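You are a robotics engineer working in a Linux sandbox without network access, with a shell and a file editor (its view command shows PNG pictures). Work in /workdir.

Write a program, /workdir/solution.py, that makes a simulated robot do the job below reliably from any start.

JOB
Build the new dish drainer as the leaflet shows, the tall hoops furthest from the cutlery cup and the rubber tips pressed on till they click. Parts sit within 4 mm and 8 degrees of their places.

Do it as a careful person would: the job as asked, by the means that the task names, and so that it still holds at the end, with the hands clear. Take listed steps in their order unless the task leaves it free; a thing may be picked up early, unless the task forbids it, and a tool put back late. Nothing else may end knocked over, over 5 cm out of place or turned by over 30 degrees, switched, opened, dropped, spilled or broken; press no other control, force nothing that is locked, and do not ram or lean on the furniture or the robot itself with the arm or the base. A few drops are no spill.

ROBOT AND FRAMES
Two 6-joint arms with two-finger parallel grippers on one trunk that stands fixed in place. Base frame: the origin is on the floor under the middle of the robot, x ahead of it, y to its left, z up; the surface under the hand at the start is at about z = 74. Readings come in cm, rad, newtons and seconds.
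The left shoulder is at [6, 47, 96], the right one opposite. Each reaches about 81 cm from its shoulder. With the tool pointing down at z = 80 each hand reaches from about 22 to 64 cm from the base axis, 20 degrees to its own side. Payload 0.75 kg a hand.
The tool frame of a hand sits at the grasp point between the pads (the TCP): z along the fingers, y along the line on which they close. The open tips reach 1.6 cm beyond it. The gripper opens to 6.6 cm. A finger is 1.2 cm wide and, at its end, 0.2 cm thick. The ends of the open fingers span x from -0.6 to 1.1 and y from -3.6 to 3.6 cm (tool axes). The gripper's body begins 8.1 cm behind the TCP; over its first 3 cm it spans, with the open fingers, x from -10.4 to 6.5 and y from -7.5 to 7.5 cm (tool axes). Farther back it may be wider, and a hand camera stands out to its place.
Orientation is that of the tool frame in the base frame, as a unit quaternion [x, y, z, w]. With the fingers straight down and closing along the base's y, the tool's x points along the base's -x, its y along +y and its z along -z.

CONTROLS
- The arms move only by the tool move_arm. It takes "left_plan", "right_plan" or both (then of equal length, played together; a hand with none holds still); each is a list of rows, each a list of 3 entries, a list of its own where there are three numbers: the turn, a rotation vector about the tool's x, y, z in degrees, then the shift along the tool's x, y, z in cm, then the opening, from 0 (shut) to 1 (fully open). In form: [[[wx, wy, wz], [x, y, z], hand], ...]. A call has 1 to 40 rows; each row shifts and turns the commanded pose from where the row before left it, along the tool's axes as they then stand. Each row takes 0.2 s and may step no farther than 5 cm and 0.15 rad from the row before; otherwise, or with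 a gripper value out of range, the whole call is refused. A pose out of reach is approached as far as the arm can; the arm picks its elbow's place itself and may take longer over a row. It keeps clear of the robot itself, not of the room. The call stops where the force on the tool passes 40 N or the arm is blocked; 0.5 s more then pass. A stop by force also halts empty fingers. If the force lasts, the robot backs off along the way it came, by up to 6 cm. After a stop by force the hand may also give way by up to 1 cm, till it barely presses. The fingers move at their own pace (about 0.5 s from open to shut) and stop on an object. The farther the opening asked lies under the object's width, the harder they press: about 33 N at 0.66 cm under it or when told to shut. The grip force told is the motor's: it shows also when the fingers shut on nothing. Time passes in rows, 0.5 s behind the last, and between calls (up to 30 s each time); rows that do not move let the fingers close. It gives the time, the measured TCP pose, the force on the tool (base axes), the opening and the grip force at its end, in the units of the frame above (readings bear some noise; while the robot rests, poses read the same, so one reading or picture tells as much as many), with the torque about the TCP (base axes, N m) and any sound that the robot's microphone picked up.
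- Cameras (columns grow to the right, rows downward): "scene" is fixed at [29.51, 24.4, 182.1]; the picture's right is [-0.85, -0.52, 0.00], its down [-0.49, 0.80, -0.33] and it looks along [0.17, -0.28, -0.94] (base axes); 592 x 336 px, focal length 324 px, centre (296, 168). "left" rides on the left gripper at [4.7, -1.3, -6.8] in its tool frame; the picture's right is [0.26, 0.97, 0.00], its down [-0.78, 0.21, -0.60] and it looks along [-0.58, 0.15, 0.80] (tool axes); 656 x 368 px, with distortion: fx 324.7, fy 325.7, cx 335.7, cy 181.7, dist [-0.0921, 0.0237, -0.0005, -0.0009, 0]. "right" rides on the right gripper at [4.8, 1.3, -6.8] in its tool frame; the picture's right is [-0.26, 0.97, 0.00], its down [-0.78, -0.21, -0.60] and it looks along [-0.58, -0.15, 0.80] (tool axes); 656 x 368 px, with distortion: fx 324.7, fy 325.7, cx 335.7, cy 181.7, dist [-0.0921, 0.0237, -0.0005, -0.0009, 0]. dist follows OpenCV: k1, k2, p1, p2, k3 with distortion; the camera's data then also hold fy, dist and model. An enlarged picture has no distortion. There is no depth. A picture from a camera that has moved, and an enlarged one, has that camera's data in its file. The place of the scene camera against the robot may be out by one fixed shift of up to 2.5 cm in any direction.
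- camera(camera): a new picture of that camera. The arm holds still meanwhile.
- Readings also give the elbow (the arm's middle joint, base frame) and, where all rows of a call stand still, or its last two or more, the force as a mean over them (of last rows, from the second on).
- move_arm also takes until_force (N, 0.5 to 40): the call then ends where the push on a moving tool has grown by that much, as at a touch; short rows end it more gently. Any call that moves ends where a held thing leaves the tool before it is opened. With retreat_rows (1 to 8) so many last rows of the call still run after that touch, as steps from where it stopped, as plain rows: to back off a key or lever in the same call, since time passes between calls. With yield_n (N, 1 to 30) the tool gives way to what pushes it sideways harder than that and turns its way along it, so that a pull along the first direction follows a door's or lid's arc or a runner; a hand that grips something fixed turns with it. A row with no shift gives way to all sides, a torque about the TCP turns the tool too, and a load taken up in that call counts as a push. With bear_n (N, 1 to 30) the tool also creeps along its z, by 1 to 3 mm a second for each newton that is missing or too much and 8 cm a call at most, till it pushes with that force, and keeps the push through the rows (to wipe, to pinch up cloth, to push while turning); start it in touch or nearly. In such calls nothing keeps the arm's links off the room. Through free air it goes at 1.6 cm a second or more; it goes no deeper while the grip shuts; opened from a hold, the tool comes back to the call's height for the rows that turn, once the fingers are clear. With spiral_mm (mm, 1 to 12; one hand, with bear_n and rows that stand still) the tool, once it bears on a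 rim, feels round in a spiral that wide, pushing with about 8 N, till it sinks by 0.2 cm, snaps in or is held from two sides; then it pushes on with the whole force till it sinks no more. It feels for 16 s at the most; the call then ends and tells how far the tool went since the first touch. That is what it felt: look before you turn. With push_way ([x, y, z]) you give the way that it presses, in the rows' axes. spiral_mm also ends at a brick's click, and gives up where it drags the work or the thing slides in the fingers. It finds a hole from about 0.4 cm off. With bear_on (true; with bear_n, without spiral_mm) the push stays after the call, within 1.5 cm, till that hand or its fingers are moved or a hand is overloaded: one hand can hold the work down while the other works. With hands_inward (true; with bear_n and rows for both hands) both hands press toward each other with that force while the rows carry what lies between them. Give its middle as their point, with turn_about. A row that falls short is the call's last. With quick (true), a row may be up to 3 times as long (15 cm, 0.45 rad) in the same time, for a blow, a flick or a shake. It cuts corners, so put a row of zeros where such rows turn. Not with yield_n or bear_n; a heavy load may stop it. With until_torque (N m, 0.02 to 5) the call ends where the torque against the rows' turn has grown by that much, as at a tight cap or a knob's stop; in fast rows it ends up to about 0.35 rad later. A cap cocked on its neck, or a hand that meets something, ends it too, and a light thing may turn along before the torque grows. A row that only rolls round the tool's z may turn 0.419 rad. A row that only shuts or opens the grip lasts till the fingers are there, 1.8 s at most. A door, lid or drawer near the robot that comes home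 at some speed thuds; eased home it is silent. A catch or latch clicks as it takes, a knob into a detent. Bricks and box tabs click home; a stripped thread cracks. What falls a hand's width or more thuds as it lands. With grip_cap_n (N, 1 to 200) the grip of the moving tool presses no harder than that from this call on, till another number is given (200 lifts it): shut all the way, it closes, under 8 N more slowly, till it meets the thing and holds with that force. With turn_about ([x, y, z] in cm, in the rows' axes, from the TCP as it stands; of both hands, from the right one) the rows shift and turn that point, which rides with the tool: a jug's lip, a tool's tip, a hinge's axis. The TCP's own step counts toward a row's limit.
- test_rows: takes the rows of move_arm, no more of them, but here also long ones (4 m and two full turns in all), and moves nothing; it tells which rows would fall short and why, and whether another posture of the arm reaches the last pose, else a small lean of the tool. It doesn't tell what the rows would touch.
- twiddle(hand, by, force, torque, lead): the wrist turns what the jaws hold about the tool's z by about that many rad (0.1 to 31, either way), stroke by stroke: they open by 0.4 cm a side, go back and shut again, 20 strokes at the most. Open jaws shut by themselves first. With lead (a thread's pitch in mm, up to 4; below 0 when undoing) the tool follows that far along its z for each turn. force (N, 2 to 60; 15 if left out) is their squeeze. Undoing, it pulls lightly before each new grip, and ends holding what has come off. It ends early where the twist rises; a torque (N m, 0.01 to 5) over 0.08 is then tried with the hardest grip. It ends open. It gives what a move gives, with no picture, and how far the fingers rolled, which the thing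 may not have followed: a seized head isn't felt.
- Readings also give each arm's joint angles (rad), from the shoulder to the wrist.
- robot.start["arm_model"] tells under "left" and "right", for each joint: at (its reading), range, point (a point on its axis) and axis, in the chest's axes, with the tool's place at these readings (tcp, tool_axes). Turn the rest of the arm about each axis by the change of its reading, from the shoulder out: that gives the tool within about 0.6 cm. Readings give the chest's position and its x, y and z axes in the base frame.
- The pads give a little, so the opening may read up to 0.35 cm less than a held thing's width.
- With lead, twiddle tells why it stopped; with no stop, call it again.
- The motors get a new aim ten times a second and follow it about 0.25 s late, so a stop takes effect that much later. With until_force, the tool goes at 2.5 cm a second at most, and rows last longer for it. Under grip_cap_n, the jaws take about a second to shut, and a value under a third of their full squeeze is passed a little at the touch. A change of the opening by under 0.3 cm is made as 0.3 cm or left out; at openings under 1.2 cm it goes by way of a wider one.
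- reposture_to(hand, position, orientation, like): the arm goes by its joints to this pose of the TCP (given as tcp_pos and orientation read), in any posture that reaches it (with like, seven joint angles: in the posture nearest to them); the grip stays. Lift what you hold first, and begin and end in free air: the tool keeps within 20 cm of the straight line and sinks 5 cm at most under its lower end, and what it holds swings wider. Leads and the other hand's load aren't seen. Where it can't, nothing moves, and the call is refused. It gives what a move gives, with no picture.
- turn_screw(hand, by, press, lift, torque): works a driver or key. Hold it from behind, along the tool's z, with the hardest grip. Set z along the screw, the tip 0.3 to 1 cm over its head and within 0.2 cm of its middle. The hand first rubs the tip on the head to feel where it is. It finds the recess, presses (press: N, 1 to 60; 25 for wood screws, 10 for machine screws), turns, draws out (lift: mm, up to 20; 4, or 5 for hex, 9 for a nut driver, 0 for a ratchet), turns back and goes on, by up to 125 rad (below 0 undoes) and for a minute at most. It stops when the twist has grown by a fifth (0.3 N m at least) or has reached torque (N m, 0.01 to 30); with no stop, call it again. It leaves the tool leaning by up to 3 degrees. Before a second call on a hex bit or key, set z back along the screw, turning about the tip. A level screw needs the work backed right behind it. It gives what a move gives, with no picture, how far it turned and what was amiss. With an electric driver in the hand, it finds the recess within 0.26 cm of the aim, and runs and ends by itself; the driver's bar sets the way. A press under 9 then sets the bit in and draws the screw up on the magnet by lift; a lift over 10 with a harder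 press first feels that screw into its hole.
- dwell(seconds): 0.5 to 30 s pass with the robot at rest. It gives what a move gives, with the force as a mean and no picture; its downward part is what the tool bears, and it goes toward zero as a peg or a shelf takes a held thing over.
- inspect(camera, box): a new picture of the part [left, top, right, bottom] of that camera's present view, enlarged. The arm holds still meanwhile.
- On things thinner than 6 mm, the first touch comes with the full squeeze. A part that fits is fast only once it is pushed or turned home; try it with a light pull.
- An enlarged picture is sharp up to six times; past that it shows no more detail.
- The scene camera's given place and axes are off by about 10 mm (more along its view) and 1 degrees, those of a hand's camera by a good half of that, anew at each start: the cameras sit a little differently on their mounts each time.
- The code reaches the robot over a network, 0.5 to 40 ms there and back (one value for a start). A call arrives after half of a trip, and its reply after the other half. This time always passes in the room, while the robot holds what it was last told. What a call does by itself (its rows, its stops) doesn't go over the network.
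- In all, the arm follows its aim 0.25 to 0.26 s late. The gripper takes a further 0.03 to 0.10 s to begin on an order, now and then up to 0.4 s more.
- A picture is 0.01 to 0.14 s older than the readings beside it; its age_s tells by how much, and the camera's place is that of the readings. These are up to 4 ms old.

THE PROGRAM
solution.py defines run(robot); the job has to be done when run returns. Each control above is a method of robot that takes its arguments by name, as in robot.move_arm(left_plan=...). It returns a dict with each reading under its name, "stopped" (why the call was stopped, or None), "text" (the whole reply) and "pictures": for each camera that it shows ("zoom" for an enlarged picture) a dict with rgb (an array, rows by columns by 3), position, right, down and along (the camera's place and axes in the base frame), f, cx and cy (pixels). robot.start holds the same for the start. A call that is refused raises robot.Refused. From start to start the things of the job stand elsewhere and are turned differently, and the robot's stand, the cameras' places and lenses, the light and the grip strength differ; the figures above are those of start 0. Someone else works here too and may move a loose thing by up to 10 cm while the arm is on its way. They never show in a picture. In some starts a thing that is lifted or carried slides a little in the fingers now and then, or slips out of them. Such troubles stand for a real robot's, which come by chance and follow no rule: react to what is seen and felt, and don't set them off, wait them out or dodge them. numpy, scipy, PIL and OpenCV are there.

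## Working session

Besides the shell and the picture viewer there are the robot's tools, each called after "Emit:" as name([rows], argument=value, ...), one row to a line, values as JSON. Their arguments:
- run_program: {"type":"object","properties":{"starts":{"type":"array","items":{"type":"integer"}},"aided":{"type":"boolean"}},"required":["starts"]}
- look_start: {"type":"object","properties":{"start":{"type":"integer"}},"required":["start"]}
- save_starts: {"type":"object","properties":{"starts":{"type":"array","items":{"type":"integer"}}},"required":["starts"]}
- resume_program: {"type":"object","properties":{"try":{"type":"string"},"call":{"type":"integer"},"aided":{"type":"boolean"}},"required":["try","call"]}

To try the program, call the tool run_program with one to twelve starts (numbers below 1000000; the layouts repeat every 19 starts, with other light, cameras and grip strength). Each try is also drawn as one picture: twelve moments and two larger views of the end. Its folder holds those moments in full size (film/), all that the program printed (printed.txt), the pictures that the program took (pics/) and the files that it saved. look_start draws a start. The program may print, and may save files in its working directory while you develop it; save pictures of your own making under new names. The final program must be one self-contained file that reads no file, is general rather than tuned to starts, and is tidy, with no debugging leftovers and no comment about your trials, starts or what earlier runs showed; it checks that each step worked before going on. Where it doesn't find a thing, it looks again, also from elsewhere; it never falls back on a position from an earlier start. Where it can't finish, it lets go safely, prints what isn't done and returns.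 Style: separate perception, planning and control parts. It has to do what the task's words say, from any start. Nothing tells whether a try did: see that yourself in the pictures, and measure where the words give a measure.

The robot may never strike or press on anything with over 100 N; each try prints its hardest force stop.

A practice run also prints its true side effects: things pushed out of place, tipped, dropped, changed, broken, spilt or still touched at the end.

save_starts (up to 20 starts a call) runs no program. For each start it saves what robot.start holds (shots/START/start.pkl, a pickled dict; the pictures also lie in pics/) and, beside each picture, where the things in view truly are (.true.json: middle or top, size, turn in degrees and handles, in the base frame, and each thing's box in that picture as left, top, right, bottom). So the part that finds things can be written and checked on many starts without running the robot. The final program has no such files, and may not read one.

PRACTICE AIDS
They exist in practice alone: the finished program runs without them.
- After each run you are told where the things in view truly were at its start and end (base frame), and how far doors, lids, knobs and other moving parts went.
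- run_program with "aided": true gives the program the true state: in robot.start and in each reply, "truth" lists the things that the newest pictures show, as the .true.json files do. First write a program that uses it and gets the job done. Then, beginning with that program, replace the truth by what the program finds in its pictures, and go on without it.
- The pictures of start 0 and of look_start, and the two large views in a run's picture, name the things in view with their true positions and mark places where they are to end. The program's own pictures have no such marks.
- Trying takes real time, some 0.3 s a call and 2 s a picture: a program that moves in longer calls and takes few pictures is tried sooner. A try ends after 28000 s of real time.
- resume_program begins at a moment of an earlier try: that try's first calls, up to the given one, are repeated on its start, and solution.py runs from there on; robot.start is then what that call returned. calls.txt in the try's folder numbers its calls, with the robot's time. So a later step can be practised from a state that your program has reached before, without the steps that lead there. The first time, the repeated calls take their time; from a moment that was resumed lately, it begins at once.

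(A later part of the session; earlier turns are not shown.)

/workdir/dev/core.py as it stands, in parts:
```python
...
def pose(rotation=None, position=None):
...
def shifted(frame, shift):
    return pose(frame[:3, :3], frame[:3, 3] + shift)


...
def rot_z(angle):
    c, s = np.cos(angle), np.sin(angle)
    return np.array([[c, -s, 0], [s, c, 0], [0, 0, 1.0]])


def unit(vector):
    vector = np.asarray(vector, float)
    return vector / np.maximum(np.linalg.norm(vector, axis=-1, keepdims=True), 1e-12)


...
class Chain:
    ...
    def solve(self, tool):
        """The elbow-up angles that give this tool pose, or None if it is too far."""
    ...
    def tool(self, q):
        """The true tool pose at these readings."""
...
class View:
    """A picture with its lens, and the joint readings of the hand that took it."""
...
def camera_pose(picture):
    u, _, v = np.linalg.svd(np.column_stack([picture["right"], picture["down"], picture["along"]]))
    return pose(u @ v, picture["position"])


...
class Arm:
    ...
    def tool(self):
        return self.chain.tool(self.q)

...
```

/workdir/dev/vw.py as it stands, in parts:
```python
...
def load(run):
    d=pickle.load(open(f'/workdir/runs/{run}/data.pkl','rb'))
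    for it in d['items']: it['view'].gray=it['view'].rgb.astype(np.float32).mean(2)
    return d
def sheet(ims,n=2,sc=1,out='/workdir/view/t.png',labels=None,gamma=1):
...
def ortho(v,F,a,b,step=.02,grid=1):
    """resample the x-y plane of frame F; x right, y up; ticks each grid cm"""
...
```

View /workdir/view/u.png

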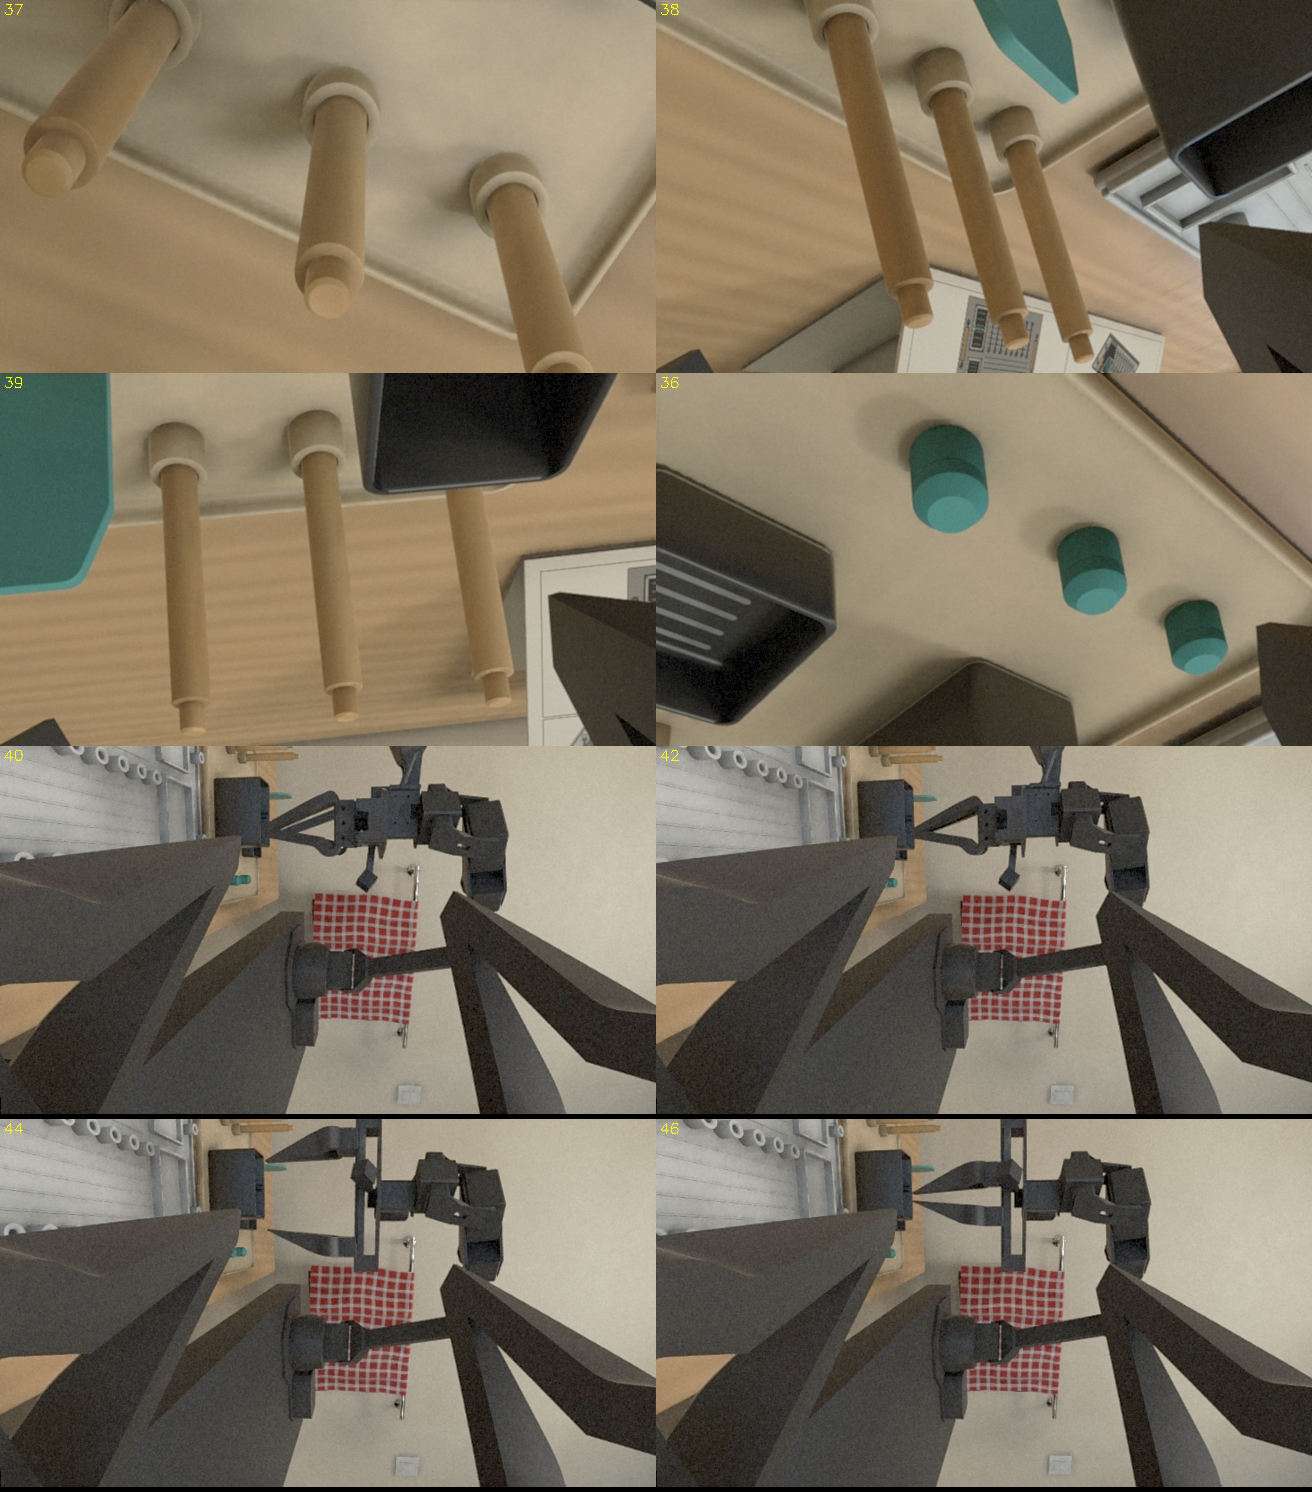

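```bash
cd /workdir; python - <<'E'
import sys; sys.path.insert(0,'/workdir/dev')
from vw import *
d=load('012_start5'); I=d['items']; D=d['deck']
def T(k): return d['chains']['right'].tool(I[k]['q']['right'])
xz=pose(np.column_stack([Z,X,Y])); yz=pose(np.column_stack([Z,Y,-X]))
print([I[k]['opening']['right'] for k in range(40,48)])
ims=[ortho(I[43]['view'],T(43)@xz,(-10,3),(-5,8),.02),ortho(I[47]['view'],T(47)@yz,(-10,3),(-6.5,6.5),.02),
 ortho(I[42]['view'],T(42)@xz,(-28,4),(-12,9),.05,2),ortho(I[44]['view'],T(44)@yz,(-28,4),(-10,11),.05,2)]
sheet(ims,2,gamma=.6)
E
```

```text
[6.59, 6.59, 0.63, 0.63, 6.59, 6.59, 0.63, 0.63]
```

View /workdir/view/t.png

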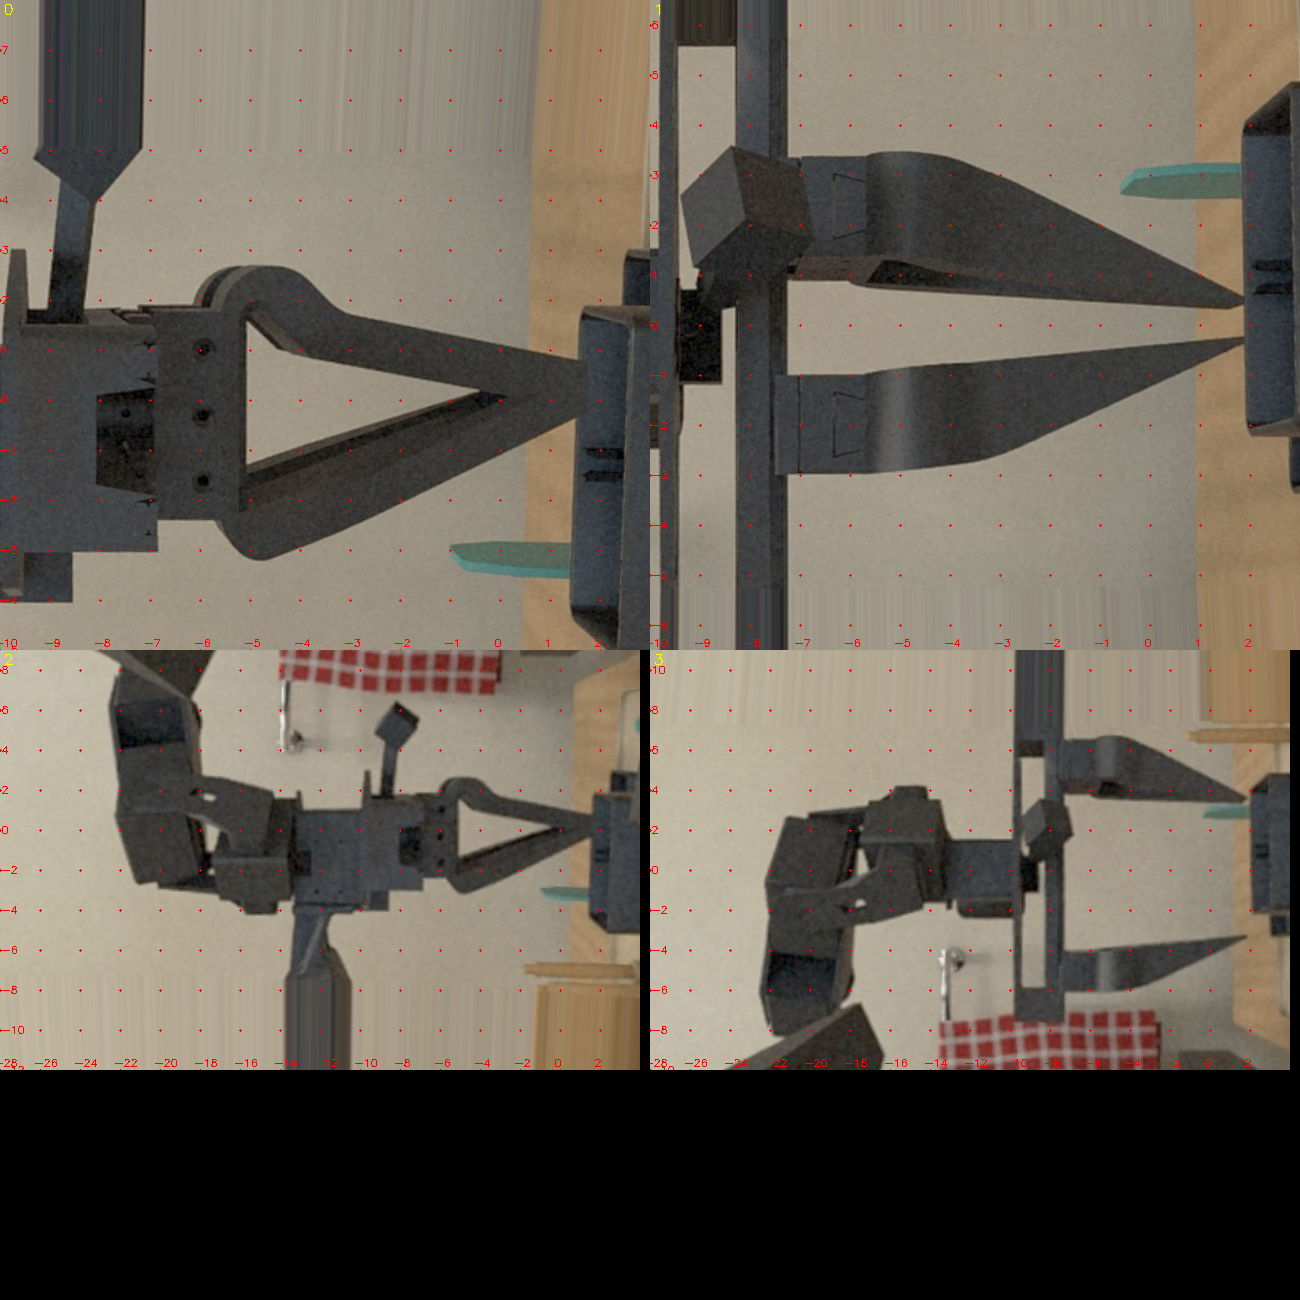

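```bash
cd /workdir
python - <<'E'
import sys; sys.path.insert(0,'/workdir/dev')
from vw import *
d=load('012_start5'); I=d['items']; D=d['deck']
sw=pose(rot_z(np.pi/2))  # x=v, y=-u
ims=[ortho(I[9]['view'],shifted(D,[0,0,2.6])@sw,(-12.5,2),(-18,-6.5),.022),ortho(I[10]['view'],shifted(D,[0,0,2.22])@sw,(-1.5,13),(-18,-6.5),.022),
ortho(I[22]['view'],pose(rot_z(np.radians(-3)),[40.05,-30.3,82.4]),(-7,7.5),(-4,4),.022),ortho(I[24]['view'],pose(rot_z(np.radians(-3)),[36,-42,77]),(-7,7.5),(-5,5),.022)]
sheet(ims,2,gamma=.6)
V=lambda x,y,az: pose(np.column_stack([[np.sin(az),-np.cos(az),0],Z,[-np.cos(az),-np.sin(az),0]]),[x,y,74.4])
ims=[ortho(I[39]['view'],V(52.15,-34.35,0),(-3,3),(-1,13),.022),ortho(I[38]['view'],V(52.15,-34.35,1.05),(-3,3),(-1,13),.022),ortho(I[35]['view'],V(44.75,-42.55,-.05),(-4,4),(-1,13),.022),ortho(I[31]['view'],V(44.75,-42.55,-.05),(-4,4),(-1,13),.022)]
sheet(ims,4,gamma=.6,out='view/u.png')
E
```

```text
(no output)
```

View /workdir/view/t.png

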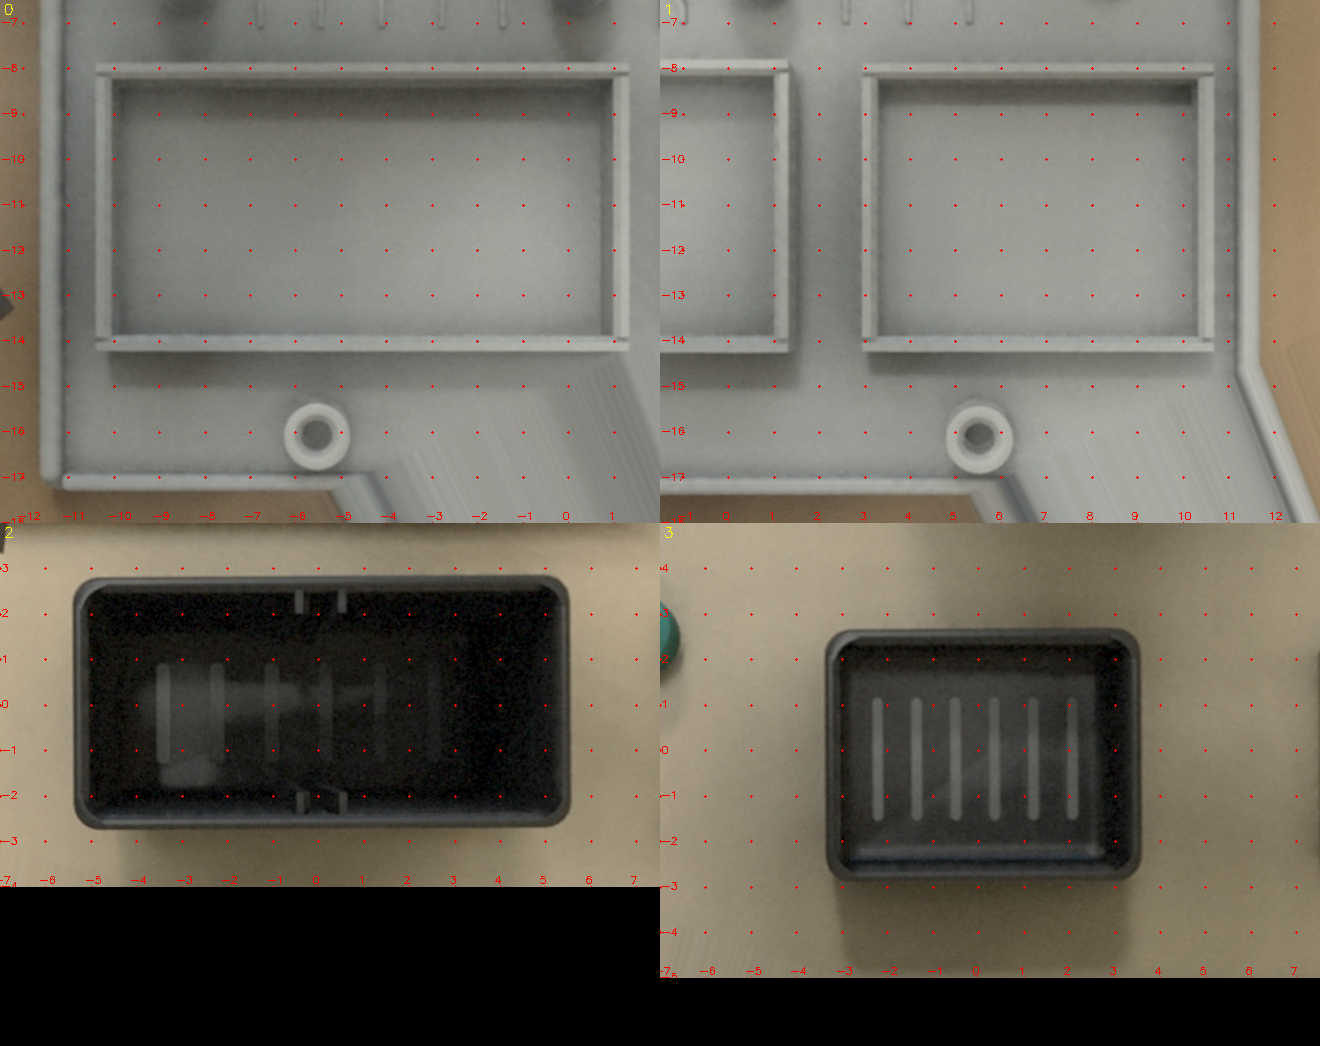

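View /workdir/view/u.png

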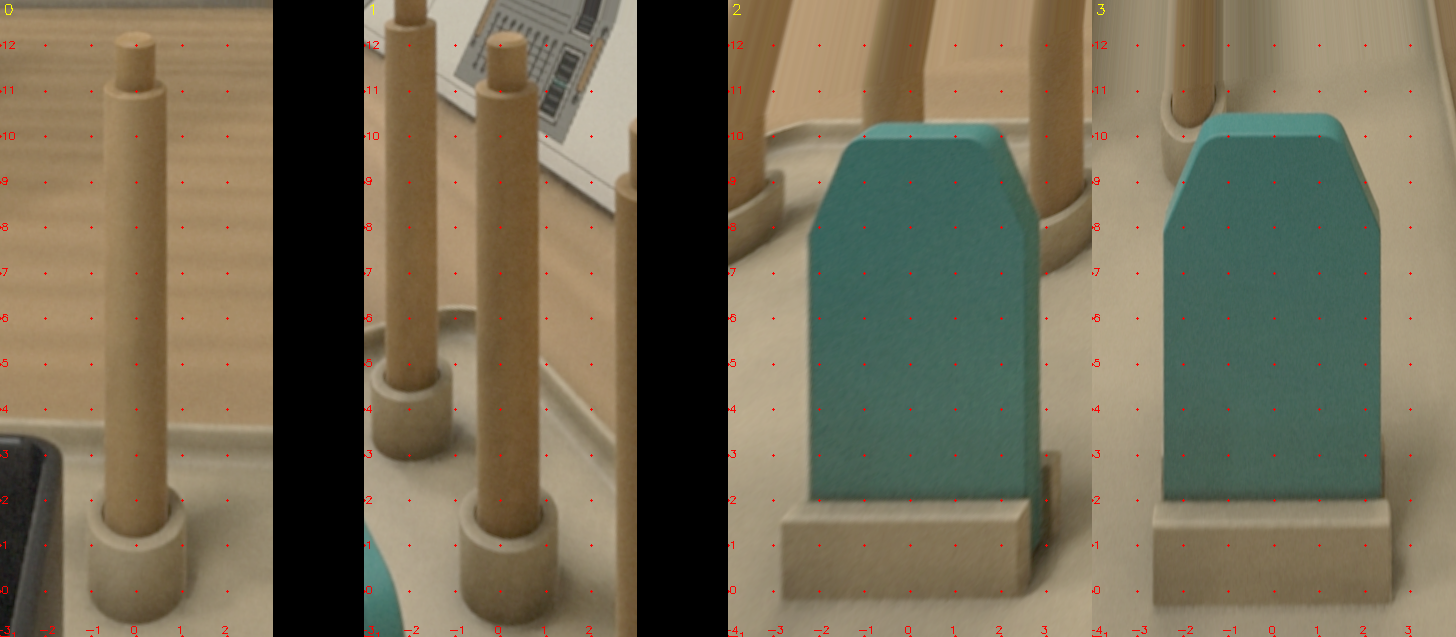

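```bash
cd /workdir
python - <<'E'
import sys; sys.path.insert(0,'/workdir/dev')
from vw import *
d=load('012_start5'); I=d['items']; D=d['deck']
def tri(obs):
    A=np.zeros((3,3)); b=np.zeros(3)
    for k,px in obs:
        v=I[k]['view']; r=unit(v.pose[:3,:3]@np.r_[(np.array(px)-v.centre)/v.focal,1]); M=np.eye(3)-np.outer(r,r); A+=M; b+=M@v.pose[:3,3]
    return np.linalg.solve(A,b)
p=tri([(24,(1203-656,941-746)),(28,(549,1358-1119)),(36,(950-656,514-373))]); print(p)
v=I[36]['view']; az=np.arctan2(*(p-v.pose[:3,3])[1::-1])
V=lambda x,y,az: pose(np.column_stack([[np.sin(az),-np.cos(az),0],Z,[-np.cos(az),-np.sin(az),0]]),[x,y,74.4])
print(np.degrees(np.arccos(-unit(p-v.pose[:3,3])[2])))
ims=[ortho(v,V(p[0],p[1],az),(-2,2),(-1.5,3.5),.01,.5),ortho(I[24]['view'],pose(None,p),(-2,2),(-2.5,2.5),.01,.5),ortho(I[21]['view'],pose(rot_z(np.radians(-3)),[0,0,75])@shifted(np.eye(4),[0,0,0]),(24,64),(-50,-18),.065,2)]
sheet(ims,3,gamma=.7)
ims=[ortho(I[5]['view'],pose(None,[0,0,75]),(22,70),(12,48),.075,2),I[40]['view'].rgb]
sheet(ims,2,gamma=.7,out='view/u.png')
E
```

```text
[ 28.26 -38.69  76.4 ]
45.41219048902353
```

View /workdir/view/t.png

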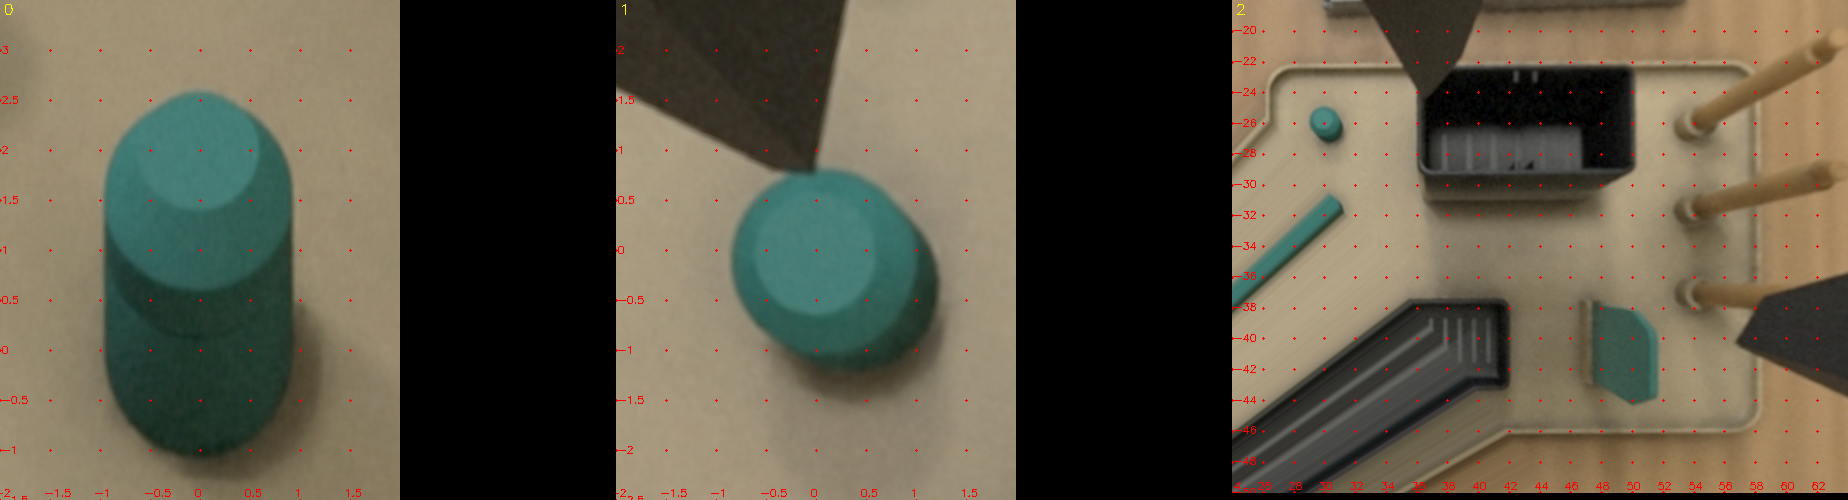

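```bash
cd /workdir
python - <<'E'
import sys,json,glob; sys.path.insert(0,'/workdir/dev')
from vw import *
ims=[]
for s in range(19):
    S=pickle.load(open(f'shots/{s}/start.pkl','rb')); p=S['pictures']['scene']; v=View(p,None,None); v.pose=camera_pose(p)
    t=json.load(open(f'shots/{s}/pics/000_scene.true.json')); t=t if isinstance(t,list) else t['things']
    k=[a for a in t if a['name']=='drainer deck'][0]
    if s==0: print(k)
    c=k['centre']; yaw=np.radians(k['turn_deg'] if 'turn_deg' in k else k['turn'])
    print(s,c[:2],round(np.degrees(yaw)),[a['centre'][:2] for a in t if 'post' in a['name']][:1],[a['centre'][:2] for a in t if 'handle' in a['name']])
    im=ortho(v,pose(rot_z(yaw),[c[0],c[1],74]),(-48,48),(-28,48),.3,10); cv2.rectangle(im,(int(30.5/.3),int(36/.3)),(int(65.5/.3),int(60/.3)),(0,255,0),1); ims.append(im)
sheet(ims,5,gamma=.7)
E
```

```text
{'name': 'drainer deck', 'centre': [48.1, -9.8, 75.5], 'size': [35.0, 24.0, 3.0], 'yaw': -87.0, 'tilt': 0, 'foot_top_z': [74.0, 77.0], 'box': [244, 113, 350, 219]}Traceback (most recent call last):
  File "<stdin>", line 9, in <module>
KeyError: 'turn'
```

View /workdir/view/t.png

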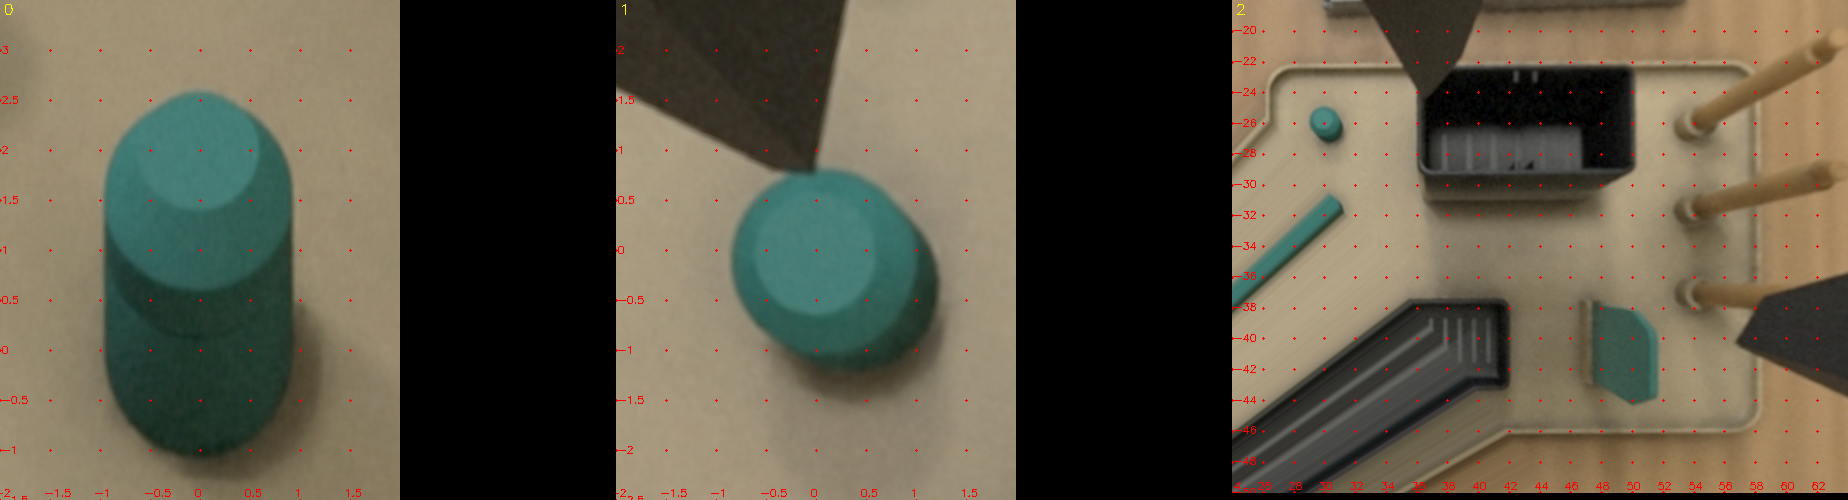

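```bash
cd /workdir; python - <<'E'
import sys,json,glob; sys.path.insert(0,'/workdir/dev')
from vw import *
ims=[]
for s in range(19):
    S=pickle.load(open(f'shots/{s}/start.pkl','rb')); p=S['pictures']['scene']; v=View(p,None,None); v.pose=camera_pose(p)
    t=json.load(open(f'shots/{s}/pics/000_scene.true.json')); t=t if isinstance(t,list) else t['things']
    k=[a for a in t if a['name']=='drainer deck'][0]
    c=k['centre']; yaw=np.radians(k['yaw'])
    print(s,c[:2],round(np.degrees(yaw)),sorted([a['centre'][:2] for a in t if 'post' in a['name']],key=lambda p:-p[1])[:1],sorted([a['centre'][:2] for a in t if 'handle' in a['name']]))
    im=ortho(v,pose(rot_z(yaw),[c[0],c[1],74]),(-48,48),(-28,48),.3,10); cv2.rectangle(im,(int(30.5/.3),int(36/.3)),(int(65.5/.3),int(60/.3)),(0,255,0),1); ims.append(im)
sheet(ims,5,gamma=.7)
E
```

```text
0 [48.1, -9.8] -87 [[57.1, -33.8]] [[37.3, 16.3], [52.7, 15.6]]
1 [56.7, 0.9] -87 [[64.6, -24.5]] [[45.5, 27.1], [60.8, 25.7]]
2 [43.0, 6.1] -86 [[50.2, -18.8]] [[32.1, 31.0], [47.4, 29.9]]
3 [43.8, -4.6] -95 [[52.1, -28.8]] [[31.4, 22.3], [46.8, 22.3]]
4 [47.7, 0.1] -93 [[57.1, -23.8]] [[35.9, 28.0], [51.3, 27.6]]
5 [40.9, -3.0] -91 [[52.2, -28.9]] [[34.7, 22.7], [50.1, 22.8]]
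6 [53.8, 0.2] -87 [[62.1, -23.8]] [[42.8, 24.4], [58.1, 26.0]]
7 [52.5, 5.2] -91 [[62.7, -18.9]] [[41.1, 32.4], [56.5, 33.1]]
8 [48.2, -3.5] -91 [[57.8, -27.4]] [[35.9, 20.7], [51.3, 20.6]]
9 [53.5, -14.5] -87 [[62.1, -38.8]] [[43.7, 11.6], [59.1, 11.2]]
10 [41.9, -4.9] -92 [[52.1, -28.8]] [[33.7, 22.6], [49.1, 21.9]]
11 [52.3, 0.6] -87 [[60.7, -23.5]] [[40.2, 23.9], [55.6, 24.1]]
12 [47.0, -4.0] -91 [[59.1, -29.7]] [[35.2, 23.7], [50.5, 22.3]]
13 [48.4, 1.8] -89 [[57.0, -23.8]] [[37.3, 27.0], [52.7, 27.3]]
14 [53.6, -3.8] -83 [[62.1, -28.8]] [[44.8, 20.6], [60.2, 20.9]]
15 [56.6, 1.1] -91 [[69.0, -25.2]] [[46.5, 24.2], [61.9, 24.8]]
16 [52.2, -9.1] -96 [[64.1, -34.8]] [[43.2, 14.9], [58.6, 15.1]]
17 [41.4, -8.7] -93 [[51.5, -32.6]] [[32.1, 18.7], [47.4, 16.9]]
18 [42.6, 0.8] -84 [[52.1, -23.8]] [[33.3, 25.0], [48.7, 24.6]]
```

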